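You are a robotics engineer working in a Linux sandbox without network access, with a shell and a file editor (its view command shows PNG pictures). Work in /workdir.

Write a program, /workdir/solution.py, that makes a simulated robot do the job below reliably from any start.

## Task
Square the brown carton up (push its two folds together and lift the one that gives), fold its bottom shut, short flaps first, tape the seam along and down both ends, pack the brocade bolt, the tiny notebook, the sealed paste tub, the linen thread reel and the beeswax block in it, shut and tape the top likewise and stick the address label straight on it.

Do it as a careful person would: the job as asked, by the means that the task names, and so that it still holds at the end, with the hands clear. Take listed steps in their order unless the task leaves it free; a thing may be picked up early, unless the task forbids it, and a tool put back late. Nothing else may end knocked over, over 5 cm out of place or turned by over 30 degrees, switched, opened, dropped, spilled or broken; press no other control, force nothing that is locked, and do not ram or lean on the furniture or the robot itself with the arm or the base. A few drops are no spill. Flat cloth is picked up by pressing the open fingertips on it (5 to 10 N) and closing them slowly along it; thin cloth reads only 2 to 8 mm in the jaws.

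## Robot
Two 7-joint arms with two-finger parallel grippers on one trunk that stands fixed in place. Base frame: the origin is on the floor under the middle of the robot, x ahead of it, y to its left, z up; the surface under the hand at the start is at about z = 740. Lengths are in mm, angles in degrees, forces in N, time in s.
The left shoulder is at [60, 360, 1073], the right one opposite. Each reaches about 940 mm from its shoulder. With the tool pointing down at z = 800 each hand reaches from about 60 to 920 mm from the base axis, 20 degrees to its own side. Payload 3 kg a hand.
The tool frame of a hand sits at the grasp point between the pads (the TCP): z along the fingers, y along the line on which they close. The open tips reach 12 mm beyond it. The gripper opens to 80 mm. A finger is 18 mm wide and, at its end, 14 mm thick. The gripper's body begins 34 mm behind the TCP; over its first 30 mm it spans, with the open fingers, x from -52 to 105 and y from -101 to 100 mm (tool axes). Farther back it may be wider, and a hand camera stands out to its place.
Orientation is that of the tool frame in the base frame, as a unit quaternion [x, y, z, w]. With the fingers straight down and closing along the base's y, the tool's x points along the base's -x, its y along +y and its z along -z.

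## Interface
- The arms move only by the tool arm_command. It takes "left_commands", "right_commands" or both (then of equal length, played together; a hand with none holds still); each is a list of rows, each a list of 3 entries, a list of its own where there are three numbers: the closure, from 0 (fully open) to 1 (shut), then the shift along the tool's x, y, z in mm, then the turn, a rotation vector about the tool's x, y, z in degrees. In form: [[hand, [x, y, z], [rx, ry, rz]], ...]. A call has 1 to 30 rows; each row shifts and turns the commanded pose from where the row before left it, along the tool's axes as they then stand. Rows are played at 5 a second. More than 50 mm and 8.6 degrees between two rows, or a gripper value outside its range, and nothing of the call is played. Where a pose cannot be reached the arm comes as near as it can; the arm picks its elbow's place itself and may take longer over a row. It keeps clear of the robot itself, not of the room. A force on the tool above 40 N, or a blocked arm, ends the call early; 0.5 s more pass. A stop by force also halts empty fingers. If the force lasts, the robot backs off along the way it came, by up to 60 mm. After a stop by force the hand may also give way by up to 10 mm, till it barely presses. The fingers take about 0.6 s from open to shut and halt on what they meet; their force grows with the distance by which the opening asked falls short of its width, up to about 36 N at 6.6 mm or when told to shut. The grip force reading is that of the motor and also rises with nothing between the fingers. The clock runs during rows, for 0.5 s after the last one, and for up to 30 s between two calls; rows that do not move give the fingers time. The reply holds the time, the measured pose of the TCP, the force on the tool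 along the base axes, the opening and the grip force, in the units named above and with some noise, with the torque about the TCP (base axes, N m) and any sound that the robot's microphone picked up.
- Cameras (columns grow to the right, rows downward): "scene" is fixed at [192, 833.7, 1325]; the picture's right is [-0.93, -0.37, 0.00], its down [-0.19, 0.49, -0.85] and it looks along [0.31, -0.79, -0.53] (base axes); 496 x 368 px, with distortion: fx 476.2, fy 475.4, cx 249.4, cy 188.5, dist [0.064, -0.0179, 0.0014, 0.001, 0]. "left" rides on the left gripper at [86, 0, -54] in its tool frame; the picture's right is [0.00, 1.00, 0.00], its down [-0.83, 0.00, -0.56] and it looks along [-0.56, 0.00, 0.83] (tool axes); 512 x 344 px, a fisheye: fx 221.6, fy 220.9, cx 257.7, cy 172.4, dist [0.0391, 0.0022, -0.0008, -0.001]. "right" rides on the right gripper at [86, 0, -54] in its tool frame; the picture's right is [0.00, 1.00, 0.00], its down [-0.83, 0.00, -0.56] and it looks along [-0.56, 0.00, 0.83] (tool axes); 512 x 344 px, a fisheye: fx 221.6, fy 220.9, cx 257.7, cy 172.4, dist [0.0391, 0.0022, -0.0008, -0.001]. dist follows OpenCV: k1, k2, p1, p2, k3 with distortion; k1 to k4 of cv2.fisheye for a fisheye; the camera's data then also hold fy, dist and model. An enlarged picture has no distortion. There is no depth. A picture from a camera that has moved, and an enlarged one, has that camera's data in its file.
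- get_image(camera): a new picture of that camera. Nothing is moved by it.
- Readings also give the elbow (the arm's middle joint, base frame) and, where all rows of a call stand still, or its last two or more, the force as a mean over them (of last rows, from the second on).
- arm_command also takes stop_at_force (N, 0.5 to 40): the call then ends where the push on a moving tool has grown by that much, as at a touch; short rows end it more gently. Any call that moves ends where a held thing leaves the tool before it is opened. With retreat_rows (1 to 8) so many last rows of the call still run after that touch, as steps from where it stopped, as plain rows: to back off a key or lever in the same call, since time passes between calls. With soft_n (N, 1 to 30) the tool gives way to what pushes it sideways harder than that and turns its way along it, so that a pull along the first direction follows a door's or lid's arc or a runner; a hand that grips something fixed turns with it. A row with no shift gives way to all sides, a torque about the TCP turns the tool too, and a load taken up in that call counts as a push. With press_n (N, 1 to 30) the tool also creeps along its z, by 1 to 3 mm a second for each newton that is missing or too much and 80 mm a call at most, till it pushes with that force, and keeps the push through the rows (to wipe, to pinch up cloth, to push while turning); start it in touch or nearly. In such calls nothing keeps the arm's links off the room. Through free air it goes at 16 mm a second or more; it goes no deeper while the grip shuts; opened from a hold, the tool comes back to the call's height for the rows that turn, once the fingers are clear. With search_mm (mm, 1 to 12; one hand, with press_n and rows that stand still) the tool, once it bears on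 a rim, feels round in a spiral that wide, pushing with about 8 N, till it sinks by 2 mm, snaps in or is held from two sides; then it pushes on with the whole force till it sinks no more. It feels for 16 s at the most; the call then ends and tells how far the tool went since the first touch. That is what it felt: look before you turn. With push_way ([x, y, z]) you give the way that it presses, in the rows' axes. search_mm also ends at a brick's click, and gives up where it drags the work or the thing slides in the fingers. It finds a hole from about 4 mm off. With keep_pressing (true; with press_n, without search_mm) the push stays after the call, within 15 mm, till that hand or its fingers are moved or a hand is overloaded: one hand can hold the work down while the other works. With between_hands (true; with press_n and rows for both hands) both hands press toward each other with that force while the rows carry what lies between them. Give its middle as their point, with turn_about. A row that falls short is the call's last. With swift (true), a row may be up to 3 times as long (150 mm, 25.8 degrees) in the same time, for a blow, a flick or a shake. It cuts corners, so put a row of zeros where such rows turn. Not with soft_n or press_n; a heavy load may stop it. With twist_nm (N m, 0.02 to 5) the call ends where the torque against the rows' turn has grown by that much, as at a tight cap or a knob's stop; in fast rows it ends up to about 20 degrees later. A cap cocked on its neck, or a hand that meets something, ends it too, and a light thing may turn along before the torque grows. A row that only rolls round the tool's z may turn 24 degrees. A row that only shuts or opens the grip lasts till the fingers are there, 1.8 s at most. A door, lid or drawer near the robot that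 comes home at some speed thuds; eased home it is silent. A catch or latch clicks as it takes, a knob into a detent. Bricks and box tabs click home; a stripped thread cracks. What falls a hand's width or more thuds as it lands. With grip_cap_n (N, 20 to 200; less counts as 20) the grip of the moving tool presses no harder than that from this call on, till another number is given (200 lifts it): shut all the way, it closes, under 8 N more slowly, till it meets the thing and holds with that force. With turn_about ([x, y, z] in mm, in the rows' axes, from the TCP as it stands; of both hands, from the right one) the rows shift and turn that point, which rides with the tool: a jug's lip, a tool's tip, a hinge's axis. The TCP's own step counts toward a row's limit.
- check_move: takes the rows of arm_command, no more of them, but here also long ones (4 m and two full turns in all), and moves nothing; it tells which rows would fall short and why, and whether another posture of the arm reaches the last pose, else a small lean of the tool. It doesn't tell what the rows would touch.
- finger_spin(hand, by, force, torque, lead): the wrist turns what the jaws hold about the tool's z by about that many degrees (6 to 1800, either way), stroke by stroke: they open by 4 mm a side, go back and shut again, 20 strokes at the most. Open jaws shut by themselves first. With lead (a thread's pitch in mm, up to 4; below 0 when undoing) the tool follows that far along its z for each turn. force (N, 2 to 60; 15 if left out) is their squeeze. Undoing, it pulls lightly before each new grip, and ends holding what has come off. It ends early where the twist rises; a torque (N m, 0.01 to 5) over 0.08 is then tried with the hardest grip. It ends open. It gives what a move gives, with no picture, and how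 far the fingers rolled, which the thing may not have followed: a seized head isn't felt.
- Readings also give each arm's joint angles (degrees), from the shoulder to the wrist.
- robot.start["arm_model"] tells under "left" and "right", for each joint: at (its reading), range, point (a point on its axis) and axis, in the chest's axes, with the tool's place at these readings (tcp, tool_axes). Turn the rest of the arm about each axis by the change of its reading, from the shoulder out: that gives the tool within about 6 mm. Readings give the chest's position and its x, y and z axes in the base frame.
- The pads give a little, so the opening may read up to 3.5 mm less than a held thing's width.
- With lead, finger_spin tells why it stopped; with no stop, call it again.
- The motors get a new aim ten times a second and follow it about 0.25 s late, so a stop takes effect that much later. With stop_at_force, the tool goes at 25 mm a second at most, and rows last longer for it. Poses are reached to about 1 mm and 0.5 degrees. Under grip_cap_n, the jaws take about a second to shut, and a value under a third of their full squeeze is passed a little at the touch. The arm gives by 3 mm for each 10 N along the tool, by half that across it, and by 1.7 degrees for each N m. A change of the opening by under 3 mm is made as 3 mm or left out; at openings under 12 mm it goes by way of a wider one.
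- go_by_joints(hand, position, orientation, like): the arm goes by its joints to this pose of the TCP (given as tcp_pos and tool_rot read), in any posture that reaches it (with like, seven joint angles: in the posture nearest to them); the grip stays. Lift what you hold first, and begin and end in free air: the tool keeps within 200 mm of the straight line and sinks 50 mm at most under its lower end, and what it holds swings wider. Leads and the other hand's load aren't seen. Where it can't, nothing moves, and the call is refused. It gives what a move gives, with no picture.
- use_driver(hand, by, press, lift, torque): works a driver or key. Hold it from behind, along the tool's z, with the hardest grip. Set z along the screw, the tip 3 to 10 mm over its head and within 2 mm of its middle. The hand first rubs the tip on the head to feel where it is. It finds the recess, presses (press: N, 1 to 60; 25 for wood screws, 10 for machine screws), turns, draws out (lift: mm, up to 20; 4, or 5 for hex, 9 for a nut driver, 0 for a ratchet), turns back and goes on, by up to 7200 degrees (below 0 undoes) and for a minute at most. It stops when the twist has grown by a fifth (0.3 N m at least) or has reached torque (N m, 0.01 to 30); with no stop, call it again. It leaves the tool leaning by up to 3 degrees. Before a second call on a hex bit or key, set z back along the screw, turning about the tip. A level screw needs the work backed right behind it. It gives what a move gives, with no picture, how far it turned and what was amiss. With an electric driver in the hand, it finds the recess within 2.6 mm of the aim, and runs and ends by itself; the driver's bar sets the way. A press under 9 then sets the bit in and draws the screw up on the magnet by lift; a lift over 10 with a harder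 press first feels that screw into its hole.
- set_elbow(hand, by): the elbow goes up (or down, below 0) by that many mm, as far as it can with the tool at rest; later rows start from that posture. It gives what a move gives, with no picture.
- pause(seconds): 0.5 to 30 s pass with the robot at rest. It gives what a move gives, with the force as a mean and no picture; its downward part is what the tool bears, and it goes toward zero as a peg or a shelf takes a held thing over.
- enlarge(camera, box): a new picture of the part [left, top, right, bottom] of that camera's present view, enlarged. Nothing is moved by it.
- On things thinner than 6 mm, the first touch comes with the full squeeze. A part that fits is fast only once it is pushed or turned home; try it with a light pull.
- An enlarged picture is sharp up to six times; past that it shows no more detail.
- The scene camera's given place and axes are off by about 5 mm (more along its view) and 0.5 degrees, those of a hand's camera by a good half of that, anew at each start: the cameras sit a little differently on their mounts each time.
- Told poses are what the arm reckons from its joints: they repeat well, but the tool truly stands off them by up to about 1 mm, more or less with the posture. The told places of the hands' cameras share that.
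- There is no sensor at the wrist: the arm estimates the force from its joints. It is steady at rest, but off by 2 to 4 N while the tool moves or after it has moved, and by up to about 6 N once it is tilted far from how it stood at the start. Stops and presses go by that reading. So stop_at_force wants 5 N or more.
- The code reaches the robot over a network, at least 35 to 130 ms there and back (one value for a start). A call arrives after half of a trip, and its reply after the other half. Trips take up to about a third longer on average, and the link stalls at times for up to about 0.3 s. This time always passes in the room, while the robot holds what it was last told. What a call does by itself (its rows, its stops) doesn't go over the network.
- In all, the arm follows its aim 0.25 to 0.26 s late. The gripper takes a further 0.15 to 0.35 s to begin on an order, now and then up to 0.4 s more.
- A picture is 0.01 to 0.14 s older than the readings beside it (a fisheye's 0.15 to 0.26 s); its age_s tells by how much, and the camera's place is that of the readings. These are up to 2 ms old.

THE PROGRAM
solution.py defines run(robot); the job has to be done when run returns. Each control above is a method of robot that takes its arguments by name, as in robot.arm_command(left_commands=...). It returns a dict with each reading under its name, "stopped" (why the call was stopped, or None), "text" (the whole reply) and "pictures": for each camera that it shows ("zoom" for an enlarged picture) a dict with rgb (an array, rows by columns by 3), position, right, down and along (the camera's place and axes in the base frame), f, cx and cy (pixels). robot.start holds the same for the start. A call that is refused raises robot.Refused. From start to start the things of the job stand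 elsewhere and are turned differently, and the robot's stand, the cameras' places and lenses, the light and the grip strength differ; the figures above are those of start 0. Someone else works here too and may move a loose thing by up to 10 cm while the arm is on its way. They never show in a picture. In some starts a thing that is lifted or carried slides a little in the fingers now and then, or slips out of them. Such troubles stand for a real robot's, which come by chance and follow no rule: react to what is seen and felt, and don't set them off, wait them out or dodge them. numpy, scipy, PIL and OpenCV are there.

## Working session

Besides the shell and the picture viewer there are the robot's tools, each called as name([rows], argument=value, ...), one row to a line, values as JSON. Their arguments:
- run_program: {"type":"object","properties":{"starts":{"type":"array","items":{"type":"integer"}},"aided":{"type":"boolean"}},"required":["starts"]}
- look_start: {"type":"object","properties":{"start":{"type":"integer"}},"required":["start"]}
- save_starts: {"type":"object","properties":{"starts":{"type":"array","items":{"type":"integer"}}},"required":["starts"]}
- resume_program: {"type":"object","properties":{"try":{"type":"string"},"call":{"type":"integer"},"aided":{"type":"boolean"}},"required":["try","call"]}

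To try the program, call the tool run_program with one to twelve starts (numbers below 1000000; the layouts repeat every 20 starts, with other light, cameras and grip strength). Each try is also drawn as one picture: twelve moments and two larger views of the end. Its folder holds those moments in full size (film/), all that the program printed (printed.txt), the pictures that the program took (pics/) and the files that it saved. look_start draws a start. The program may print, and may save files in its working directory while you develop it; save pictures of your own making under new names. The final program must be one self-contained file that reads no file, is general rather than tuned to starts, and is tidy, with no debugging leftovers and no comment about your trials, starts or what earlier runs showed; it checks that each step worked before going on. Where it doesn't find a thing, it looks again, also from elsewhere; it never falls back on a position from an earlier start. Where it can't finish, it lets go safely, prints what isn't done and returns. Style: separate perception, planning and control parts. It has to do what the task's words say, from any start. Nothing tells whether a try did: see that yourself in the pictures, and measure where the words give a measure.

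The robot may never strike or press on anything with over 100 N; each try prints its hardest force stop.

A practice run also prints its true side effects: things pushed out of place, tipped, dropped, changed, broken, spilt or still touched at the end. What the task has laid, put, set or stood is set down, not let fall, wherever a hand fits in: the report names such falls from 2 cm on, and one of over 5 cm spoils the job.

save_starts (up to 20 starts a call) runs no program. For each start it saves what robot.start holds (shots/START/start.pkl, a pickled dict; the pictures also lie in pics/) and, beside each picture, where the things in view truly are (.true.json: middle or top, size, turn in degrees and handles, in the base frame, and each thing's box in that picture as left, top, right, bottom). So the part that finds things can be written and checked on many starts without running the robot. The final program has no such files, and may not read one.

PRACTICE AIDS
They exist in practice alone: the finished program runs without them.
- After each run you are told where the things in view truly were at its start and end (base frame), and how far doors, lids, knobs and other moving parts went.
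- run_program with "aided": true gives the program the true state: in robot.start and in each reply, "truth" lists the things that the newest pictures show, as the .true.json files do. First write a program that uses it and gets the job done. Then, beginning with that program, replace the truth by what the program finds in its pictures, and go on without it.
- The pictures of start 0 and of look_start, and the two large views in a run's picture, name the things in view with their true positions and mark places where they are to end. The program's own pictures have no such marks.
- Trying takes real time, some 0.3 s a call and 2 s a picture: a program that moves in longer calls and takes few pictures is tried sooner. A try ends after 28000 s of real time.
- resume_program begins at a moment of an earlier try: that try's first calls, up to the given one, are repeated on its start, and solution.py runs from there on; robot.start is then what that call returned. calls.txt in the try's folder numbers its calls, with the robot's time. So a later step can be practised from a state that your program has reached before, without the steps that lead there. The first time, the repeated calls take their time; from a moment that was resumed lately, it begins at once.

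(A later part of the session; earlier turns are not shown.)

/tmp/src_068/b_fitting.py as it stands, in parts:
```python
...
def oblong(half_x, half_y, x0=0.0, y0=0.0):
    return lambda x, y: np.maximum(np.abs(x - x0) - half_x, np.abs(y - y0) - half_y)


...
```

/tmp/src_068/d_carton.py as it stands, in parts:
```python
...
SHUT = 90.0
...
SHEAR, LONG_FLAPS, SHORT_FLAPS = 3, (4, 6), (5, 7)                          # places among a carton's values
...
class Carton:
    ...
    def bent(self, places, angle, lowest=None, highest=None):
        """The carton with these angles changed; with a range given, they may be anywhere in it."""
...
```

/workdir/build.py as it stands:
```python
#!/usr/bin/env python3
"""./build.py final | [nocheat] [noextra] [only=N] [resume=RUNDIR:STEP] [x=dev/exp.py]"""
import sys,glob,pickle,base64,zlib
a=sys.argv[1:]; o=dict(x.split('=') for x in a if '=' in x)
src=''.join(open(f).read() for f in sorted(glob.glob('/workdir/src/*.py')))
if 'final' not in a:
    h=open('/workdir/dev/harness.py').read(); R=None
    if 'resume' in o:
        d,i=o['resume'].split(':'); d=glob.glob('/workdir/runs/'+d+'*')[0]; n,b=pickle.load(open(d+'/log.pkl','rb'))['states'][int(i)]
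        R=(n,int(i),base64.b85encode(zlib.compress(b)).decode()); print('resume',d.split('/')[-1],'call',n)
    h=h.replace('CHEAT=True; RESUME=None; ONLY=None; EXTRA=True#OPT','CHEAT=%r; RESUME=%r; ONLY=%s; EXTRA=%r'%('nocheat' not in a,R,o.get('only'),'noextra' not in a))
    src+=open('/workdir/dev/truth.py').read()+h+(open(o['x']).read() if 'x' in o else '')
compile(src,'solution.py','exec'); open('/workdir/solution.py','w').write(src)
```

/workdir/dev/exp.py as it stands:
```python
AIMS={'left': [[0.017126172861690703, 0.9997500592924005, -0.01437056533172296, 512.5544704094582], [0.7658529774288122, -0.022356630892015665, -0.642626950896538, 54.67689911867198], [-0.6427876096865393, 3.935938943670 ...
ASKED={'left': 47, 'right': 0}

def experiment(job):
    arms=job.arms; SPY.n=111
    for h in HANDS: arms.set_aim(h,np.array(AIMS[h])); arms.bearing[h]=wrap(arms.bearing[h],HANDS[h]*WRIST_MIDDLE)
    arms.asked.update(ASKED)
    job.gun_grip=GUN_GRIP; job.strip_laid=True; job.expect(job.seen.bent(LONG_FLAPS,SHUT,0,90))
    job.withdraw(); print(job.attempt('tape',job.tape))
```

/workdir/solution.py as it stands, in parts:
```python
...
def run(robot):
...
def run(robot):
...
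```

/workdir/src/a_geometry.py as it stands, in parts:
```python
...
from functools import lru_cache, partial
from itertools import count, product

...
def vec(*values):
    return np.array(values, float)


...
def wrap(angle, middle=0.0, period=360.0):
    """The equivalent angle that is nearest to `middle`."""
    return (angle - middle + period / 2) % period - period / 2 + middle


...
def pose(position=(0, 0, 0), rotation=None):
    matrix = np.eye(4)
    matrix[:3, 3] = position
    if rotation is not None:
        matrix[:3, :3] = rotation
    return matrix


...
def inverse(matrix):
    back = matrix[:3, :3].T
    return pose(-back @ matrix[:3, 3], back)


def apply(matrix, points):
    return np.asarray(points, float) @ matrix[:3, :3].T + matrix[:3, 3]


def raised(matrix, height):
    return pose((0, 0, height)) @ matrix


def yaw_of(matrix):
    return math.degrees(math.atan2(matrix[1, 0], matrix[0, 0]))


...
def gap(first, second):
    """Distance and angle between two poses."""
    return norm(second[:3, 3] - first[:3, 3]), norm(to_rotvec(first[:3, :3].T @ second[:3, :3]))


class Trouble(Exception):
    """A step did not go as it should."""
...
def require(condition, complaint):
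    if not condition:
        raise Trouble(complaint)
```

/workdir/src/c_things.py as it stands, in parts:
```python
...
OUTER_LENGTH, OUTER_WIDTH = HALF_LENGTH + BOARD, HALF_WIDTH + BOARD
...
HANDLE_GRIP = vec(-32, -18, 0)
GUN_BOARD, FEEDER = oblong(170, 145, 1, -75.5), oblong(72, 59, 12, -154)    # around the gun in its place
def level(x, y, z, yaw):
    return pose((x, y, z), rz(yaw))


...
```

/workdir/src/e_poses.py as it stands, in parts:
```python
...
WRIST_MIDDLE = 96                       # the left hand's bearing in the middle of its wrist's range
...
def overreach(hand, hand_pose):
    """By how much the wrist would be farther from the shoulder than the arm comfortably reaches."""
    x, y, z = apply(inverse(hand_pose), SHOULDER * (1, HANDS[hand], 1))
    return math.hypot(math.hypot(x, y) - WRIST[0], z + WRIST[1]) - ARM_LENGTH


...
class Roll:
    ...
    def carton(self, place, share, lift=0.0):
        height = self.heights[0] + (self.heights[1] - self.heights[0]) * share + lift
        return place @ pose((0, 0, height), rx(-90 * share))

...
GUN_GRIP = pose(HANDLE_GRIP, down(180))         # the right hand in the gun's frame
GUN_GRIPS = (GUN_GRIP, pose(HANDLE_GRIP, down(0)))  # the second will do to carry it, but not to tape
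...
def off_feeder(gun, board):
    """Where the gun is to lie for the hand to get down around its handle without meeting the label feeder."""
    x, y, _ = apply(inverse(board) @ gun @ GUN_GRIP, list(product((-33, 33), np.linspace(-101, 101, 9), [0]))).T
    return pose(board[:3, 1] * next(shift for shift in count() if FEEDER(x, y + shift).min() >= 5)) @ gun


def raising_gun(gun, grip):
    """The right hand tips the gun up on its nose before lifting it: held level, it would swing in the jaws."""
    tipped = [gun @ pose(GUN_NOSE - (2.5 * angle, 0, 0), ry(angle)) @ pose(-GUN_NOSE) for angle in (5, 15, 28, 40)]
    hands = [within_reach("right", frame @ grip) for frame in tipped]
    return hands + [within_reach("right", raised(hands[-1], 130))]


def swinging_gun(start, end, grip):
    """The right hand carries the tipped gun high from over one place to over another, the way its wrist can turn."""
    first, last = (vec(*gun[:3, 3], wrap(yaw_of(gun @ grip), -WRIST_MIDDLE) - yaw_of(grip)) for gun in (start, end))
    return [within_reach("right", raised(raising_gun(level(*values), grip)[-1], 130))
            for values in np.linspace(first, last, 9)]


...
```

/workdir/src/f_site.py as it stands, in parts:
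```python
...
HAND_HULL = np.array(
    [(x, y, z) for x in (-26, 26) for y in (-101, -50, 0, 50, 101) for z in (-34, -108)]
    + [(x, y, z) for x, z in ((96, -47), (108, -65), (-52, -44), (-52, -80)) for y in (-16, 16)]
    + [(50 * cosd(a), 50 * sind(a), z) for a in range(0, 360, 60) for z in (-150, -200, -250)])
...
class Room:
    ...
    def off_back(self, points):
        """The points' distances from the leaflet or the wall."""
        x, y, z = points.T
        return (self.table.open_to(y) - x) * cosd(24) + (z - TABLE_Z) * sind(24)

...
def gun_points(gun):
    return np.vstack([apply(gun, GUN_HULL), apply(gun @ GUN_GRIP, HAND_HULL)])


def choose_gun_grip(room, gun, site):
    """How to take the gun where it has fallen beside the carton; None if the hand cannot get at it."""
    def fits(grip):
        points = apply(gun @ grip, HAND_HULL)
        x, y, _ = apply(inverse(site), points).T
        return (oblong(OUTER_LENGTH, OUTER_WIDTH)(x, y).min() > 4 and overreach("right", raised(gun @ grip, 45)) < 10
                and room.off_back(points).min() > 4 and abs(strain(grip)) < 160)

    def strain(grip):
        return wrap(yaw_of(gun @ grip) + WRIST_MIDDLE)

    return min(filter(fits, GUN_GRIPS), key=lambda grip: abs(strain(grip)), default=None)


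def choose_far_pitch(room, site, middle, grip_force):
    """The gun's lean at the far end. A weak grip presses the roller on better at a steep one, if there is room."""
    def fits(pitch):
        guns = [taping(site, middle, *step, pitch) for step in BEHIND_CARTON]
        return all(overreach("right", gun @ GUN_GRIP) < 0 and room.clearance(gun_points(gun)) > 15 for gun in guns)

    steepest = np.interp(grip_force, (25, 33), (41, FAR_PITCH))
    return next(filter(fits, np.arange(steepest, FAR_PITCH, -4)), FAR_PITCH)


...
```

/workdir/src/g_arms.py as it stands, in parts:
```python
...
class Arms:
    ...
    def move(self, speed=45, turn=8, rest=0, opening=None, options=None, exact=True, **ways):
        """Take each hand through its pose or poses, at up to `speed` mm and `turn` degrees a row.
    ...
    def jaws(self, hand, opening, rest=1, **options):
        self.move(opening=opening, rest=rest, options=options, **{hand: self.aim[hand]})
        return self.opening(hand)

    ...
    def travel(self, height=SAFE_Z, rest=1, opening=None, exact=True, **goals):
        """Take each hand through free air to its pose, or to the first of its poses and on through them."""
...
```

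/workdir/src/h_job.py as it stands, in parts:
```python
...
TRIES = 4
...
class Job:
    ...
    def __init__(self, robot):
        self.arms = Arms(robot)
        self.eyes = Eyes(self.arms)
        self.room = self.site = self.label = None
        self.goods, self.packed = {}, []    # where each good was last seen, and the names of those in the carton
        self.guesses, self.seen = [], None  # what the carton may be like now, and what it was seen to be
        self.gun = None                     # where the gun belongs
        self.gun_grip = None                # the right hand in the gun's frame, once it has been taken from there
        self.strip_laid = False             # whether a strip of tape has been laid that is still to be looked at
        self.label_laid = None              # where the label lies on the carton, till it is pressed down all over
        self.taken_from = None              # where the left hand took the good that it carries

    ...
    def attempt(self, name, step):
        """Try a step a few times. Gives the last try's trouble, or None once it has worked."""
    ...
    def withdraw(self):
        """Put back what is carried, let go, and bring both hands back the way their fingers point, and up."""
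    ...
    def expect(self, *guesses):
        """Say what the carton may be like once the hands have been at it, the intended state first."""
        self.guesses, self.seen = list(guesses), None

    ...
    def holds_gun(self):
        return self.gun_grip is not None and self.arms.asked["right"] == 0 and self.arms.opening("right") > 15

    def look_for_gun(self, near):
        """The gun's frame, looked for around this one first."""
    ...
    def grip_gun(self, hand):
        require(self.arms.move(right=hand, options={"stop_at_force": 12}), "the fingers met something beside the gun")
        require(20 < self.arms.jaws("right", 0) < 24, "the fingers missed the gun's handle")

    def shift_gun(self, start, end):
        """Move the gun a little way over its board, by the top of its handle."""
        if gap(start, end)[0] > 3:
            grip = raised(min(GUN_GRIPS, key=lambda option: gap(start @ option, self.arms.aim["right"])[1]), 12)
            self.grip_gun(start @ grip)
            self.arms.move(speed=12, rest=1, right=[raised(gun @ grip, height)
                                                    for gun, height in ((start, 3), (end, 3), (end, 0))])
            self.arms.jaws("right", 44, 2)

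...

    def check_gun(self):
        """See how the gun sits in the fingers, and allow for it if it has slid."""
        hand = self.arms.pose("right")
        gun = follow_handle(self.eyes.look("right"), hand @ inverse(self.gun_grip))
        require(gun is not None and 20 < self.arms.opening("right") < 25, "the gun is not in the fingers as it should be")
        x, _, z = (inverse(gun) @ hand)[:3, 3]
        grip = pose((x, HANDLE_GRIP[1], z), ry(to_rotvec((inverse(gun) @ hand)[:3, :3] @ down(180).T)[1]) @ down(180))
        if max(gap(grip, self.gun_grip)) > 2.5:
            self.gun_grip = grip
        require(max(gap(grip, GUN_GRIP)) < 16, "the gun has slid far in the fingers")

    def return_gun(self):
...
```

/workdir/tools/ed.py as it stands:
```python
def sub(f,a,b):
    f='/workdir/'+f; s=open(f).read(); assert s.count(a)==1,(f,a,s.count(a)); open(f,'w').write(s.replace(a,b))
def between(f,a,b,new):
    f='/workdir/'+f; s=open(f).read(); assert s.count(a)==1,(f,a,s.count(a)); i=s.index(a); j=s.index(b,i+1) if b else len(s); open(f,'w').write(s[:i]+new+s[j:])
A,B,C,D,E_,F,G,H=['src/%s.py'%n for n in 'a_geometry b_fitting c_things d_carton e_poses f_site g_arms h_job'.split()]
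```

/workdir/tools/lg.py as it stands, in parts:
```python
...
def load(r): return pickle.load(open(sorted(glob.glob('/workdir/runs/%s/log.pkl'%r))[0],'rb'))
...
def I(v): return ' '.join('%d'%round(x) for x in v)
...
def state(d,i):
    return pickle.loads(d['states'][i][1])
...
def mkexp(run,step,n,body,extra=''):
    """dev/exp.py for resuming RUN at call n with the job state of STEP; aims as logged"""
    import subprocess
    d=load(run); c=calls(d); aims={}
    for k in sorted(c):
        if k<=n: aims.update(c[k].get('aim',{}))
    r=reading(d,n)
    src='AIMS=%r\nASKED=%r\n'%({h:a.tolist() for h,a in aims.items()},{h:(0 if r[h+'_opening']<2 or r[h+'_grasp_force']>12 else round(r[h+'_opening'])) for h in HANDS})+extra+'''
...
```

```bash
cd /workdir; cat src/g_arms.py; cat tools/ed.py; grep -n "HANDLE_GRIP =" src/*.py
```

```text
# =============================================================================
# Control: the arms and their cameras
# =============================================================================

OPEN = 80.0
SAFE_Z = 1060.0         # a TCP height at which a hand passes over everything on the table
LONGEST_ROW = vec(49, 8.5)


def bearing_and_lean(hand_pose):
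    """Split a hand's rotation into from_rotvec(lean) @ down(bearing)."""
    z = hand_pose[:3, 2]
    lean = unit(np.cross((0, 0, -1), z)) * math.degrees(math.acos(np.clip(-z[2], -1, 1)))
    return yaw_of(from_rotvec(-lean) @ hand_pose[:3, :3]), lean


def paced(ways, speed, turn, landing=8.0, gain=14.0):
    """One pose a row for each hand, along ways that they cover together; slower at corners and ends."""
    legs = []
    for i in range(len(next(iter(ways.values()))) - 1):
        gaps = np.array([gap(way[i], way[i + 1]) for way in ways.values()])
        length = max(gaps[:, 0].max(), gaps[:, 1].max() * speed / turn)
        if length > 0.05:
            legs.append((i, length, np.array([way[i + 1][:3, 3] - way[i][:3, 3] for way in ways.values()]) / length))
    paces = [gain] + [min(speed, gain / max(1e-3, np.linalg.norm(after[2] - before[2], axis=1).max()))
                      for before, after in zip(legs, legs[1:])] + [landing / 2]
    for k in range(len(legs) - 1, 0, -1):
        paces[k] = min(paces[k], math.sqrt(paces[k + 1] ** 2 + 2 * gain * legs[k][1]))
    rows = {hand: [] for hand in ways}
    for k, (i, length, _) in enumerate(legs):
        marks = np.linspace(0, length, 41)
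        middles = (marks[1:] + marks[:-1]) / 2
        braking = 0.6 * gain if k == len(legs) - 1 else gain
        pace = np.minimum(np.sqrt(paces[k] ** 2 + 2 * gain * middles),
                          np.sqrt(paces[k + 1] ** 2 + 2 * braking * (length - middles)))
        clock = np.concatenate([[0], np.cumsum(np.diff(marks) / np.minimum(pace, speed))])
        count = max(1, math.ceil(clock[-1] - 1e-3))
        for share in np.interp(np.linspace(0, clock[-1], count + 1)[1:], clock, marks) / length:
            for hand, way in ways.items():
                rows[hand].append(blend(way[i], way[i + 1], share))
    return rows


class Arms:
    """Moves the hands through poses in the base frame, and keeps the latest readings."""

    def __init__(self, robot):
        self.robot, self.reading = robot, robot.start
        self.aim = {hand: self.pose(hand) for hand in HANDS}
        self.bearing = {hand: wrap(bearing_and_lean(self.aim[hand])[0], side * WRIST_MIDDLE)
                        for hand, side in HANDS.items()}
        self.asked = dict.fromkeys(HANDS, OPEN)
        self.sounds = []

    def pose(self, hand):
        return pose(self.reading[hand + "_tcp_pos"], Rotation.from_quat(self.reading[hand + "_tool_rot"]).as_matrix())

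    def force(self, hand):
        return vec(*self.reading[hand + "_force"])

    def opening(self, hand):
        return self.reading[hand + "_opening"]

    def call(self, name, **arguments):
        try:
            reply = getattr(self.robot, name)(**arguments)
        except self.robot.Refused as refusal:
            raise Trouble(f"{name} was refused: {refusal}") from None
        if "left_tcp_pos" in reply:
            self.reading = reply
        for line in reply["text"].splitlines():
            if line.startswith("heard:"):
                self.sounds += line[6:].replace(",", " ").split()
        return reply

    def heard(self):
        """The sounds since this was last asked."""
        sounds, self.sounds = self.sounds, []
        return sounds

    def set_aim(self, hand, aim):
        self.aim[hand] = aim
        self.bearing[hand] = wrap(bearing_and_lean(aim)[0], self.bearing[hand])

    def settle(self, *hands):
        """In free air: allow for most of what these hands stand off their aims."""
        for hand in hands:
            self.set_aim(hand, blend(self.aim[hand], self.pose(hand), 0.6))

    def play(self, rows, options, exact):
        """One call with these poses as its rows. False if it ended at the touch that was asked for."""
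        commands, before = {}, dict(self.aim)
        for hand, poses in rows.items():
            steps = [inverse(first) @ second for first, second in zip([before[hand]] + poses, poses)]
            commands[hand + "_commands"] = [
                [1 - self.asked[hand] / OPEN, step[:3, 3].tolist(), to_rotvec(step[:3, :3]).tolist()] for step in steps]
        stopped = self.call("arm_command", **commands, **options)["stopped"]
        short = []
        for hand, poses in rows.items():
            distance, angle = gap(poses[-1], self.pose(hand))
            if stopped or distance > 6 + 0.5 * norm(self.force(hand)) or angle > 6:
                nearest = min(range(len(poses)), key=lambda i: sum(gap(poses[i], self.pose(hand))))
                poses = poses[:nearest + 1] + [self.pose(hand)]
                short.append(hand)
            for aim in poses:
                self.set_aim(hand, aim)
        if stopped and "stop_at_force" in options:
            return False
        require(not stopped, stopped)
        require(not (short and exact), f"the {' and '.join(short)} hand fell short")
        return True

    def move(self, speed=45, turn=8, rest=0, opening=None, options=None, exact=True, **ways):
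        """Take each hand through its pose or poses, at up to `speed` mm and `turn` degrees a row.

        `rest` still rows follow. `opening` is one for all these hands, or a dict by hand.
        Unless the move is `exact`, a hand may end short of its pose.
        """
        ways = {hand: way if isinstance(way, list) else [way] for hand, way in ways.items()}
        if opening is not None:
            self.asked.update(opening if isinstance(opening, dict) else dict.fromkeys(ways, opening))
        count = max(map(len, ways.values()))
        ways = {hand: [self.aim[hand]] + way + way[-1:] * (count - len(way)) for hand, way in ways.items()}
        rows = paced(ways, speed, turn)
        rows = {hand: (rows[hand] + way[-1:] * rest) or way[-1:] for hand, way in ways.items()}
        while any(rows.values()):
            if not self.play({hand: poses[:30] for hand, poses in rows.items()}, options or {}, exact):
                return False
            rows = {hand: poses[30:] for hand, poses in rows.items()}
            if any(poses and np.any(gap(self.aim[hand], poses[0]) > LONGEST_ROW) for hand, poses in rows.items()):
                bridge = paced({hand: [self.aim[hand], poses[0]] for hand, poses in rows.items()}, speed, turn)
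                rows = {hand: bridge[hand] + poses[1:] for hand, poses in rows.items()}
        return True

    def press(self, rest=1, **ways):
        """Bring the hands onto something rigid, so slowly that they do not knock on it."""
        self.move(speed=3, rest=rest, **ways)

    def jaws(self, hand, opening, rest=1, **options):
        self.move(opening=opening, rest=rest, options=options, **{hand: self.aim[hand]})
        return self.opening(hand)

    def way_over(self, hand, goal, height):
        """Up, across and down to the goal, the wrist turning the way that its range allows."""
        start = self.aim[hand]
        bearing, lean = bearing_and_lean(goal)
        first = vec(*start[:2, 3], max(start[2, 3], height), self.bearing[hand], *bearing_and_lean(start)[1])
        last = vec(*goal[:2, 3], max(goal[2, 3], height), wrap(bearing, HANDS[hand] * WRIST_MIDDLE), *lean)
        return [within_reach(hand, pose(v[:3], from_rotvec(v[4:]) @ down(v[3])))
                for v in np.linspace(first, last, 4)] + [goal]

    def travel(self, height=SAFE_Z, rest=1, opening=None, exact=True, **goals):
        """Take each hand through free air to its pose, or to the first of its poses and on through them."""
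        ways = {}
        for hand, goal in goals.items():
            goal = goal if isinstance(goal, list) else [goal]
            ways[hand] = self.way_over(hand, goal[0], height) + goal[1:]
        self.move(rest=rest, opening=opening, exact=exact, **ways)
        self.settle(*goals)

    def go_look(self, height=SAFE_Z, opening=None, **goals):
        """Travel as near to these viewing poses as the arms reach."""
        self.travel(height, 1, opening, False, **{hand: within_reach(hand, goal) for hand, goal in goals.items()})

    def untwist(self, *hands):
        """High in free air: bring a shoulder that has wound up back to a plain posture."""
        for hand in hands:
            here, joints = self.pose(hand), self.reading[hand + "_joint angles"]
            if abs(joints[2]) > 45:
                with suppress(Trouble):
                    self.call("go_by_joints", hand=hand, position=here[:3, 3].tolist(),
                              orientation=Rotation.from_matrix(here[:3, :3]).as_quat().tolist(),
                              like=[wrap(joints[0] + joints[2]), 0, 0, joints[3], 0, *joints[5:]])
                    self.set_aim(hand, here)


class Eyes:
    """Takes the hand cameras' pictures, and knows each camera's colour gains and its trim on the mount."""

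    def __init__(self, arms):
        self.arms, self.gains, self.trims = arms, {}, {}

    def shoot(self, hand):
        picture = dict(self.arms.call("get_image", camera=hand)["pictures"][hand], opening=self.arms.opening(hand))
        if hand not in self.gains:
            self.gains[hand] = colour_gains(View(picture))
        return hand, picture

    def views(self, shots):
        return [View(picture, self.trims.get(hand), self.gains[hand]) for hand, picture in shots]

    def look(self, *hands):
        return self.views([self.shoot(hand) for hand in hands])

    def hands(self):
        return [(shape, self.arms.pose(hand)) for hand in HANDS for shape in HAND_SHAPES]


def sub(f,a,b):
    f='/workdir/'+f; s=open(f).read(); assert s.count(a)==1,(f,a,s.count(a)); open(f,'w').write(s.replace(a,b))
def between(f,a,b,new):
    f='/workdir/'+f; s=open(f).read(); assert s.count(a)==1,(f,a,s.count(a)); i=s.index(a); j=s.index(b,i+1) if b else len(s); open(f,'w').write(s[:i]+new+s[j:])
A,B,C,D,E_,F,G,H=['src/%s.py'%n for n in 'a_geometry b_fitting c_things d_carton e_poses f_site g_arms h_job'.split()]
src/c_things.py:78:HANDLE_GRIP = vec(-32, -18, 0)
```

```bash
cd /workdir; cat > /tmp/e.py <<'E'
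exec(open('tools/ed.py').read())
between(F,'def choose_gun_grip','def choose_far_pitch','''def choose_gun_grip(room, gun, site):
    """How to take the gun where it has fallen beside the carton, as near to its middle as the hand gets; or None."""
    def strain(grip):
        return abs(wrap(yaw_of(gun @ grip) + WRIST_MIDDLE))

    def fits(grip):
        points = apply(gun @ grip, HAND_HULL)
        x, y, _ = apply(inverse(site), points).T
        return (oblong(OUTER_LENGTH, OUTER_WIDTH)(x, y).min() > 6 and room.off_back(points).min() > 6
                and overreach("right", raised(gun @ grip, 45)) < 10 and strain(grip) < 160)

    grips = [pose((-outward, 0, 0)) @ grip for outward in (0, 35, 70, 105) for grip in sorted(GUN_GRIPS, key=strain)]
    return next(filter(fits, grips), None)


''')
between(H,'    def shift_gun','    def check_gun','''    def shift_gun(self, start, end, grip):
        """Slide the gun a little way, by the top of its handle."""
        if gap(start, end)[0] > 3:
            self.grip_gun(raised(start @ grip, 12))
            self.arms.move(speed=12, rest=1, right=[raised(gun @ grip, height)
                                                    for gun, height in ((start, 15), (end, 15), (end, 12))])
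            self.arms.jaws("right", 44, 2)

    def lift_gun(self, gun, grip):
        """Gives the frame that it was lifted from."""
        clear = off_feeder(gun, self.room.gun)
        self.shift_gun(gun, clear, grip)
        self.grip_gun(clear @ grip)
        self.gun_grip = grip
        self.arms.move(speed=30, turn=6, right=raising_gun(clear, grip))
        return clear

    def fetch_gun(self):
        """Put the gun back in its place from where it has fallen, first pulling it away from the carton if need be."""
        site, gun = self.carton().site, self.look_for_gun(self.gun)
        for _ in range(TRIES):
            gun = self.look_for_gun(gun)
            if np.all(gap(gun, self.gun) < vec(20, 10)):
                self.gun_grip = None
                return
            grip = choose_gun_grip(self.room, gun, site)
            require(grip is not None, "the tape gun has fallen where the hand cannot get at it")
            self.arms.travel(right=raised(gun @ grip, 45))
            if grip[0, 3] < HANDLE_GRIP[0]:
                self.shift_gun(gun, pose(site[:3, 1] * -25) @ gun, grip)
            else:
                self.arms.move(turn=6, exact=False, right=swinging_gun(self.lift_gun(gun, grip), self.gun, grip))
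                self.return_gun()
                return
        raise Trouble("the tape gun does not come clear of the carton")

''')
sub(H,'''        self.gun_grip = None
        arms.jaws("right", 44, 2)
        self.shift_gun(rest, self.gun)
''','''        grip, self.gun_grip = min(GUN_GRIPS, key=lambda option: gap(option, self.gun_grip)[1]), None
        arms.jaws("right", 44, 2)
        self.shift_gun(rest, self.gun, grip)
''')
sub(E_,"next(shift for shift in count() if FEEDER(x, y + shift).min() >= 5)","next(shift for shift in range(400) if FEEDER(x, y + shift).min() >= 5)")
sub(A,"from itertools import count, product","from itertools import product")
E
python3 /tmp/e.py; grep -n "count()" src/*.py; cat > /tmp/x.py <<'E'
exec(open('tools/lg.py').read())
mkexp('065_start204',5,111,'''job.gun_grip=GUN_GRIP; job.strip_laid=True; job.expect(job.seen.bent(LONG_FLAPS,SHUT,0,90))
job.withdraw(); print(job.attempt('tape',job.tape))''')
E
python3 /tmp/x.py
```

```text
CompletedProcess(args=['/workdir/build.py', 'nocheat', 'resume=065_start204:5', 'x=/workdir/dev/exp.py'], returncode=0, stdout='resume 065_start204 call 76\n', stderr='') -> use call 111
```

resume_program(try="065_start204", call=111, aided=true)

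```text
start 204: the program ran to its end; ended at 304 s after 17 calls; force stops 0; side effects: none; picture: runs/073_start204/film.png
truly, at the start (base frame, mm): brown carton middle [466.0, -34.0, 742.0], turned -89.0 degrees; brocade bolt middle [571.0, 342.0, 758.0], turned -56.0 degrees; brown carton inside top [421.0, -35.0, 818.0], turned -89.0 degrees; tiny notebook middle [660.0, 286.0, 755.0], turned -62.0 degrees; sealed paste tub middle [571.0, 230.0, 765.0], turned -58.0 degrees; linen thread reel middle [485.0, 170.0, 765.0], turned -58.0 degrees; beeswax block middle [455.0, 264.0, 756.0], turned -50.0 degrees; address label middle [542.0, -523.0, 821.0], turned -89.0 degrees; goods board middle [540.0, 270.0, 743.0], turned -58.0 degrees; red tape gun middle [550.0, -369.0, 775.0], turned 1.0 degrees; brown carton back top flap middle [557.0, -183.0, 751.0], turned to 0.0 degrees (shut 90.0, open 0.0); brown carton right top flap middle [554.0, -218.0, 744.0], turned to -0.0 degrees (shut 90.0, open 0.0); carton leaflet middle [860.0, -90.0, 873.0], turned -89.0 degrees; brown carton back wall middle [469.0, -184.0, 751.0], turned to 178.0 degrees (shut 90.0, open 0.0); brown carton right wall middle [469.0, -220.0, 744.0], turned to 2.0 degrees (shut 90.0, open 0.0); brown carton front top flap middle [555.0, -33.0, 742.0], turned to 0.0 degrees (shut 90.0, open 0.0)
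truly, at the end (base frame, mm): brown carton middle [510.0, -73.0, 866.0], turned 0.0 degrees; brocade bolt middle [575.0, 359.0, 758.0], turned -61.0 degrees; brown carton inside top [510.0, 3.0, 911.0], turned 0.0 degrees; tiny notebook middle [658.0, 295.0, 755.0], turned -67.0 degrees; sealed paste tub middle [565.0, 247.0, 765.0], turned -63.0 degrees; linen thread reel middle [473.0, 195.0, 765.0], turned -63.0 degrees; beeswax block middle [452.0, 291.0, 756.0], turned -55.0 degrees; address label middle [542.0, -523.0, 821.0], turned -89.0 degrees; brown carton right bottom flap middle [587.0, 5.0, 909.0], turned to 95.7 degrees (shut 90.0, open 0.0); brown carton left bottom flap middle [440.0, 2.0, 912.0], turned to 91.3 degrees (shut 90.0, open 0.0); brown carton back bottom flap middle [517.0, 42.0, 917.0], turned to 90.5 degrees (shut 90.0, open 0.0); brown carton front bottom flap middle [510.0, -35.0, 917.0], turned to 90.3 degrees (shut 90.0, open 0.0); brown carton right wall middle [625.0, 3.0, 866.0], turned to 87.4 degrees (shut 90.0, open 0.0); brown carton left wall middle [402.0, 4.0, 866.0], turned to 87.4 degrees (shut 90.0, open 0.0); brown carton back wall middle [517.0, 80.0, 866.0], turned to 92.6 degrees (shut 90.0, open 0.0); brown carton right top flap middle [625.0, 3.0, 782.0], turned to 0.0 degrees (shut 90.0, open 0.0)
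truly, parts that move: brown carton back top flap turns from 90 (shut) to 0 (open) degrees: 0 at the start, 0 to 1.7 on the way, 1.7 at the end; brown carton right top flap turns from 90 (shut) to 0 (open) degrees: -0 at the start, -0 to -0 on the way, 0 at the end; brown carton back wall turns from 90 (shut) to 0 (open) degrees: 178 at the start, 92.6 to 178 on the way, 92.6 at the end; brown carton right wall turns from 90 (shut) to 0 (open) degrees: 2 at the start, 2 to 87.4 on the way, 87.4 at the end; brown carton front top flap turns from 90 (shut) to 0 (open) degrees: 0 at the start, 0 to 0.9 on the way, 0.4 at the end; brown carton back bottom flap turns from 90 (shut) to 0 (open) degrees: 90.5 at the start, 90.5 to 90.5 on the way, 90.5 at the end; brown carton front bottom flap turns from 90 (shut) to 0 (open) degrees: 90.3 at the start, 90.3 to 90.3 on the way, 90.3 at the end; brown carton left wall turns from 90 (shut) to 0 (open) degrees: 87.4 at the start, 87.4 to 87.4 on the way, 87.4 at the end
   (call 111)
None
clock 303 real 40
```

View /workdir/runs/073_start204/film.png

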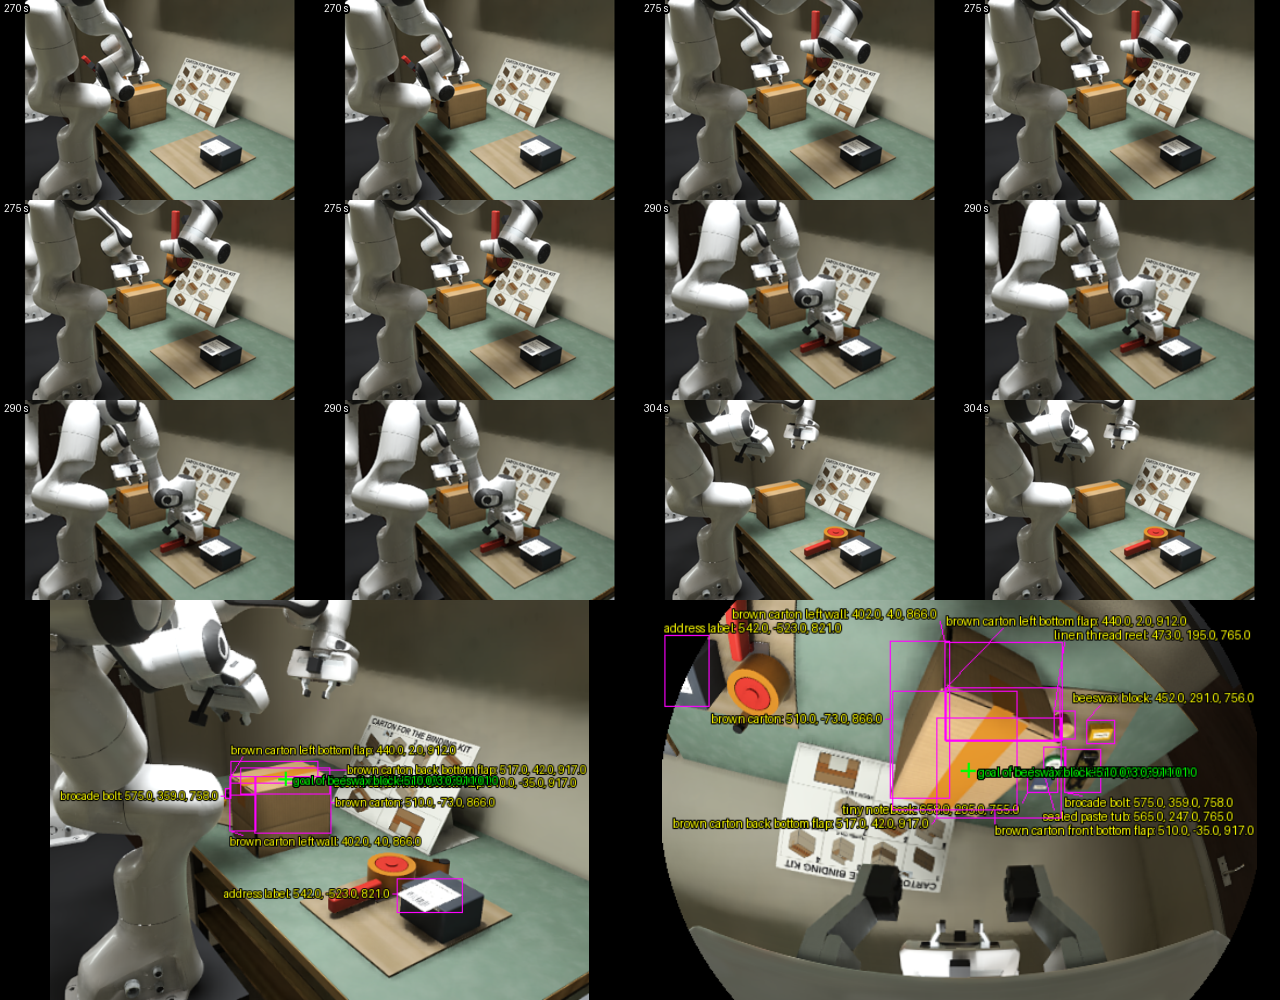

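```bash
cd /workdir; python3 tools/lg.py 073_start204 111 130 r; python3 tools/lg.py 065_start204 108 113 r
```

```text
    withdraw
#113 t276 |R 539 -254 1227 e(1 0 1;0) F(-2 -3 -3) o22.0 
#114 t277 |R 539 -255 1228 e(1 0 1;0) F(-2 -2 -3) o22.0 
#115 t281 |R 481 -359 905 e(1 0 1;0) F(-2 -1 -5) o22.0 
#116 t283 |R 510 -359 794 e(-1 -1 1;0) F(-2 -1 -5) o22.0 
#117 t285 |R 520 -359 776 e(0 0 0;0) F(-2 2 -5) o22.0 
#118 t286 |R 519 -358 776 e(0 0 1;0) F(-3 0 -1) o44.1 
#119 t287 |R 520 -358 788 e(0 0 1;0) F(-2 1 0) o44.1 
#120 t290 |R 520 -358 788 e(0 0 1;0) F(-3 0 4) o22.0 
#121 t291 |R 520 -388 789 e(0 0 2;0) F(-1 0 1) o22.0 
#122 t293 |R 520 -388 789 e(0 -1 2;0) F(-2 1 -1) o44.1 
#123 t295 |R 521 -388 907 e(0 0 0;0) F(-1 1 -1) o44.1 
#124 t297 |R 521 -388 1060 e(0 0 0;0) F(-2 1 -1) o44.1 
#125 t300 
#126 t303 |R 356 -79 1108 e(1 -1 1;0) F(-2 0 0) o44.1 
#108 t268 |R 298 3 1013 e(-2 0 1;2) F(-7 -3 -3) o22.8 
#109 t270 |R 307 2 1019 e(-3 0 1;1) F(-8 -2 -1) o22.8 heard: snap
#110 t271 |R 293 0 1020 e(0 -1 1;0) F(-2 -1 -4) o22.8 
#111 t275 |R 538 -255 1192 e(0 0 1;0) F(-1 -1 2) o0.0 heard: thud
    withdraw
#113 t276 |R 538 -290 1192 e(0 0 0;0) F(0 -2 2) o0.0 
```

```bash
cd /workdir; sed -n 108,120p runs/072_start204/calls.txt | cut -c1-150
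```

```text
108 268.4 s arm_command
109 269.8 s arm_command
110 270.9 s arm_command
111 275.4 s arm_command
112 275.4 s get_image
113 276.8 s arm_command
114 279.1 s arm_command
115 285.1 s arm_command
116 285.1 s get_image
117 285.2 s get_image
118 292.2 s arm_command
119 292.3 s get_image
120 301.2 s arm_command
```

```bash
cd /workdir; cat > /tmp/x.py <<'E'
exec(open('tools/lg.py').read())
import subprocess
mkexp('072_start204',5,114,'''job.gun_grip=GUN_GRIP; job.strip_laid=True; job.expect(job.seen.bent(LONG_FLAPS,SHUT,0,90))
print(job.attempt('tape',job.tape))''')
print(subprocess.run(['/workdir/build.py','nocheat','resume=065_start204:5','x=/workdir/dev/exp.py'],capture_output=True,text=True))
E
python3 /tmp/x.py | cut -c1-200; tail -12 solution.py | cut -c1-200
```

```text
CompletedProcess(args=['/workdir/build.py', 'nocheat', 'resume=072_start204:5', 'x=/workdir/dev/exp.py'], returncode=1, stdout='', stderr='Traceback (most recent call last):\n  File "/workdir/build.py
CompletedProcess(args=['/workdir/build.py', 'nocheat', 'resume=065_start204:5', 'x=/workdir/dev/exp.py'], returncode=0, stdout='resume 065_start204 call 76\n', stderr='')
        else: STATES[i+1]=(SPY.n,dump(job)); print('all steps done')
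    except Exception: print(traceback.format_exc()[-700:])
    finally: save(); print('clock %.0f real %.0f'%(job.arms.reading['clock'],time.time()-t0))
AIMS={'right': [[1.5235281811844692e-16, 0.9997500592924005, 0.022356630892015613, 537.3597117122744], [-2.7068670736710456e-18, -0.022356630892015616, 0.9997500592924004, -289.78280833651104], [0.999
ASKED={'left': 47, 'right': 0}

def experiment(job):
    arms=job.arms; SPY.n=114
    for h in HANDS: arms.set_aim(h,np.array(AIMS[h])); arms.bearing[h]=wrap(arms.bearing[h],HANDS[h]*WRIST_MIDDLE)
    arms.asked.update(ASKED)
    job.gun_grip=GUN_GRIP; job.strip_laid=True; job.expect(job.seen.bent(LONG_FLAPS,SHUT,0,90))
    print(job.attempt('tape',job.tape))
```

resume_program(try="072_start204", call=114, aided=true)

```text
start 204: the program ran to its end; ended at 301 s after 13 calls; force stops 0; side effects: none; picture: runs/074_start204/film.png
truly, at the start (base frame, mm): brown carton middle [466.0, -34.0, 742.0], turned -89.0 degrees; brocade bolt middle [571.0, 342.0, 758.0], turned -56.0 degrees; brown carton inside top [421.0, -35.0, 818.0], turned -89.0 degrees; tiny notebook middle [660.0, 286.0, 755.0], turned -62.0 degrees; sealed paste tub middle [571.0, 230.0, 765.0], turned -58.0 degrees; linen thread reel middle [485.0, 170.0, 765.0], turned -58.0 degrees; beeswax block middle [455.0, 264.0, 756.0], turned -50.0 degrees; address label middle [542.0, -523.0, 821.0], turned -89.0 degrees; goods board middle [540.0, 270.0, 743.0], turned -58.0 degrees; red tape gun middle [550.0, -369.0, 775.0], turned 1.0 degrees; brown carton back top flap middle [557.0, -183.0, 751.0], turned to 0.0 degrees (shut 90.0, open 0.0); brown carton right top flap middle [554.0, -218.0, 744.0], turned to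 -0.0 degrees (shut 90.0, open 0.0); carton leaflet middle [860.0, -90.0, 873.0], turned -89.0 degrees; brown carton back wall middle [469.0, -184.0, 751.0], turned to 178.0 degrees (shut 90.0, open 0.0); brown carton right wall middle [469.0, -220.0, 744.0], turned to 2.0 degrees (shut 90.0, open 0.0); brown carton front top flap middle [555.0, -33.0, 742.0], turned to 0.0 degrees (shut 90.0, open 0.0)
truly, at the end (base frame, mm): brown carton middle [510.0, -73.0, 866.0], turned 0.0 degrees; brocade bolt middle [575.0, 359.0, 758.0], turned -61.0 degrees; brown carton inside top [511.0, 4.0, 911.0], turned 0.0 degrees; tiny notebook middle [658.0, 295.0, 755.0], turned -67.0 degrees; sealed paste tub middle [565.0, 247.0, 765.0], turned -63.0 degrees; linen thread reel middle [473.0, 195.0, 765.0], turned -63.0 degrees; beeswax block middle [452.0, 291.0, 756.0], turned -55.0 degrees; address label middle [542.0, -523.0, 821.0], turned -89.0 degrees; brown carton right bottom flap middle [588.0, 5.0, 909.0], turned to 95.7 degrees (shut 90.0, open 0.0); brown carton left bottom flap middle [440.0, 3.0, 912.0], turned to 91.3 degrees (shut 90.0, open 0.0); brown carton back bottom flap middle [517.0, 42.0, 917.0], turned to 90.5 degrees (shut 90.0, open 0.0); brown carton front bottom flap middle [511.0, -35.0, 917.0], turned to 90.3 degrees (shut 90.0, open 0.0); brown carton right wall middle [626.0, 3.0, 866.0], turned to 87.4 degrees (shut 90.0, open 0.0); brown carton left wall middle [402.0, 4.0, 866.0], turned to 87.4 degrees (shut 90.0, open 0.0); brown carton back wall middle [517.0, 81.0, 866.0], turned to 92.6 degrees (shut 90.0, open 0.0); brown carton right top flap middle [626.0, 3.0, 782.0], turned to 0.0 degrees (shut 90.0, open 0.0)
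truly, parts that move: brown carton back top flap turns from 90 (shut) to 0 (open) degrees: 0 at the start, 0 to 1.7 on the way, 1.7 at the end; brown carton right top flap turns from 90 (shut) to 0 (open) degrees: -0 at the start, -0 to -0 on the way, 0 at the end; brown carton back wall turns from 90 (shut) to 0 (open) degrees: 178 at the start, 92.6 to 178 on the way, 92.6 at the end; brown carton right wall turns from 90 (shut) to 0 (open) degrees: 2 at the start, 2 to 87.4 on the way, 87.4 at the end; brown carton front top flap turns from 90 (shut) to 0 (open) degrees: 0 at the start, 0 to 0.9 on the way, 0.5 at the end; brown carton back bottom flap turns from 90 (shut) to 0 (open) degrees: 90.5 at the start, 90.5 to 90.5 on the way, 90.5 at the end; brown carton front bottom flap turns from 90 (shut) to 0 (open) degrees: 90.3 at the start, 90.3 to 90.3 on the way, 90.3 at the end; brown carton left wall turns from 90 (shut) to 0 (open) degrees: 87.4 at the start, 87.4 to 87.4 on the way, 87.4 at the end
None
clock 301 real 26
```

```bash
cd /workdir; cat > /tmp/x.py <<'E'
exec(open('tools/lg.py').read())
import subprocess
mkexp('073_start204',5,114,'''job.gun_grip=GUN_GRIP; job.strip_laid=True; job.expect(job.seen.bent(LONG_FLAPS,SHUT,0,90))
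if job.holds_gun():
    home,there=job.gun,level(648,-192,769,-164)
    arms.move(right=swinging_gun(home,there,GUN_GRIP)[0])
    arms.move(turn=6,exact=False,right=swinging_gun(home,there,GUN_GRIP))
    job.gun=there; job.return_gun(); job.gun=home; job.gun_grip=GUN_GRIP
    print('laid aside',SPY.n)
print(job.attempt('tape',job.tape))''')
print(subprocess.run(['/workdir/build.py','nocheat','resume=065_start204:5','x=/workdir/dev/exp.py'],capture_output=True,text=True))
d=load('073_start204')
st=state(load('065_start204'),5)['job']
def full(v):
    if isinstance(v,tuple) and v and isinstance(v[0],str) and v[0]=='@': return globals()[v[1]](**{k:full(x) for k,x in v[2].items()})
    return v
room=full(st['room']); site=level(514,4,740,0)
there=level(648,-192,769,-164)
for h in swinging_gun(room.gun,there,GUN_GRIP)+raising_gun(there,GUN_GRIP)[::-1]:
    pts=gun_points(h@inverse(GUN_GRIP)); x,y,z=apply(inverse(site),pts).T
    print(I(h[:3,3]),'back %.0f'%room.off_back(pts[pts[:,2]<1010]).min(initial=999),'carton %.0f'%np.maximum(oblong(OUTER_LENGTH, OUTER_WIDTH)(x, y),z-180).min())
E
python3 /tmp/x.py | cut -c1-200
```

```text
CompletedProcess(args=['/workdir/build.py', 'nocheat', 'resume=073_start204:5', 'x=/workdir/dev/exp.py'], returncode=1, stdout='', stderr='Traceback (most recent call last):\n  File "/workdir/build.py
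CompletedProcess(args=['/workdir/build.py', 'nocheat', 'resume=065_start204:5', 'x=/workdir/dev/exp.py'], returncode=0, stdout='resume 065_start204 call 76\n', stderr='')
481 -388 1144 back 454 carton 232
507 -394 1143 back 429 carton 216
544 -391 1142 back 415 carton 199
586 -376 1142 back 209 carton 156
628 -348 1141 back 217 carton 124
666 -308 1140 back 228 carton 114
694 -260 1139 back 244 carton 92
709 -207 1139 back 258 carton 83
712 -155 1138 back 265 carton 84
712 -155 1008 back 126 carton 84
712 -155 878 back 22 carton 17
708 -156 850 back -3 carton 13
697 -159 815 back -23 carton 3
683 -163 785 back -30 carton 0
```

```bash
cd /workdir; sed -i 's/level(648,-192,769,-164)/level(605,-207,769,-164)/g' /tmp/x.py; python3 /tmp/x.py | tail -4| cut -c1-200
```

```text
669 -170 878 back 62 carton 10
665 -171 850 back 36 carton 11
654 -174 815 back 17 carton 6
640 -178 785 back 10 carton 3
```

resume_program(try="073_start204", call=114, aided=true)

```text
start 204: the program ran to its end; ended at 277 s after 0 calls; force stops 0; side effects: kit gun is still touched; kit carton back bottom is still touched; picture: runs/075_start204/film.png
truly, at the start (base frame, mm): brown carton middle [466.0, -34.0, 742.0], turned -89.0 degrees; brocade bolt middle [571.0, 342.0, 758.0], turned -56.0 degrees; brown carton inside top [421.0, -35.0, 818.0], turned -89.0 degrees; tiny notebook middle [660.0, 286.0, 755.0], turned -62.0 degrees; sealed paste tub middle [571.0, 230.0, 765.0], turned -58.0 degrees; linen thread reel middle [485.0, 170.0, 765.0], turned -58.0 degrees; beeswax block middle [455.0, 264.0, 756.0], turned -50.0 degrees; address label middle [542.0, -523.0, 821.0], turned -89.0 degrees; goods board middle [540.0, 270.0, 743.0], turned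 -58.0 degrees; red tape gun middle [550.0, -369.0, 775.0], turned 1.0 degrees; brown carton back top flap middle [557.0, -183.0, 751.0], turned to 0.0 degrees (shut 90.0, open 0.0); brown carton right top flap middle [554.0, -218.0, 744.0], turned to -0.0 degrees (shut 90.0, open 0.0); carton leaflet middle [860.0, -90.0, 873.0], turned -89.0 degrees; brown carton back wall middle [469.0, -184.0, 751.0], turned to 178.0 degrees (shut 90.0, open 0.0); brown carton right wall middle [469.0, -220.0, 744.0], turned to 2.0 degrees (shut 90.0, open 0.0); brown carton front top flap middle [555.0, -33.0, 742.0], turned to 0.0 degrees (shut 90.0, open 0.0)
truly, at the end (base frame, mm): brown carton middle [511.0, -81.0, 866.0], turned -1.0 degrees; brocade bolt middle [575.0, 359.0, 758.0], turned -61.0 degrees; brown carton inside top [512.0, -4.0, 911.0], turned -1.0 degrees; tiny notebook middle [658.0, 295.0, 755.0], turned -67.0 degrees; linen thread reel middle [473.0, 195.0, 765.0], turned -63.0 degrees; beeswax block middle [452.0, 291.0, 756.0], turned -55.0 degrees; address label middle [542.0, -523.0, 821.0], turned -89.0 degrees; brown carton back bottom flap middle [519.0, 34.0, 917.0], turned to 90.5 degrees (shut 90.0, open 0.0); red tape gun middle [556.0, -256.0, 1194.0], turned -88.0 degrees; brown carton back wall middle [519.0, 73.0, 866.0], turned to 92.6 degrees (shut 90.0, open 0.0); brown carton left bottom flap middle [442.0, -5.0, 912.0], turned to 91.4 degrees (shut 90.0, open 0.0); brown carton front bottom flap middle [512.0, -43.0, 917.0], turned to 90.3 degrees (shut 90.0, open 0.0); brown carton left wall middle [404.0, -3.0, 866.0], turned to 87.4 degrees (shut 90.0, open 0.0); brown carton back top flap middle [519.0, 72.0, 778.0], turned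 to 1.0 degrees (shut 90.0, open 0.0); brown carton left top flap middle [404.0, -3.0, 782.0], turned to -0.0 degrees (shut 90.0, open 0.0); brown carton front top flap middle [511.0, -80.0, 778.0], turned to 0.8 degrees (shut 90.0, open 0.0)
truly, parts that move: brown carton back top flap turns from 90 (shut) to 0 (open) degrees: 0 at the start, 0 to 1 on the way, 1 at the end; brown carton right top flap turns from 90 (shut) to 0 (open) degrees: -0 at the start, -0 to -0 on the way, -0 at the end; brown carton back wall turns from 90 (shut) to 0 (open) degrees: 178 at the start, 92.6 to 178 on the way, 92.6 at the end; brown carton right wall turns from 90 (shut) to 0 (open) degrees: 2 at the start, 2 to 2 on the way, 2 at the end; brown carton front top flap turns from 90 (shut) to 0 (open) degrees: 0 at the start, 0 to 0.9 on the way, 0.8 at the end; brown carton back bottom flap turns from 90 (shut) to 0 (open) degrees: 90.5 at the start, 90.5 to 90.5 on the way, 90.5 at the end; brown carton front bottom flap turns from 90 (shut) to 0 (open) degrees: 90.3 at the start, 90.3 to 90.3 on the way, 90.3 at the end; brown carton left wall turns from 90 (shut) to 0 (open) degrees: 87.4 at the start, 87.4 to 87.4 on the way, 87.4 at the end
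Traceback (most recent call last):
  File "solution.py", line 2486, in run
    if 'experiment' in globals(): experiment(job); return
                                  ~~~~~~~~~~^^^^^
  File "solution.py", line 2501, in experiment
    for h in HANDS: arms.set_aim(h,np.array(AIMS[h])); arms.bearing[h]=wrap(arms.bearing[h],HANDS[h]*WRIST_MIDDLE)
                                            ~~~~^^^
KeyError: 'left'

clock 277 real 0
```

```bash
cd /workdir; sed -i 's/    for h in HANDS: arms.set_aim(h,np.array(AIMS\[h\]))/    for h in AIMS: arms.set_aim(h,np.array(AIMS[h]))/' tools/lg.py; sed -i "s/^if job.holds_gun():/arms.move(left=pose((0,60,150))@arms.aim['left'])\nif job.holds_gun():/" /tmp/x.py; python3 /tmp/x.py | tail -1| cut -c1-200; tail -13 solution.py | cut -c1-160
```

```text
640 -178 785 back 10 carton 3
def experiment(job):
    arms=job.arms; SPY.n=114
    for h in AIMS: arms.set_aim(h,np.array(AIMS[h])); arms.bearing[h]=wrap(arms.bearing[h],HANDS[h]*WRIST_MIDDLE)
    arms.asked.update(ASKED)
    job.gun_grip=GUN_GRIP; job.strip_laid=True; job.expect(job.seen.bent(LONG_FLAPS,SHUT,0,90))
    arms.move(left=pose((0,60,150))@arms.aim['left'])
    if job.holds_gun():
        home,there=job.gun,level(605,-207,769,-164)
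        arms.move(right=swinging_gun(home,there,GUN_GRIP)[0])
        arms.move(turn=6,exact=False,right=swinging_gun(home,there,GUN_GRIP))
        job.gun=there; job.return_gun(); job.gun=home; job.gun_grip=GUN_GRIP
        print('laid aside',SPY.n)
    print(job.attempt('tape',job.tape))
```

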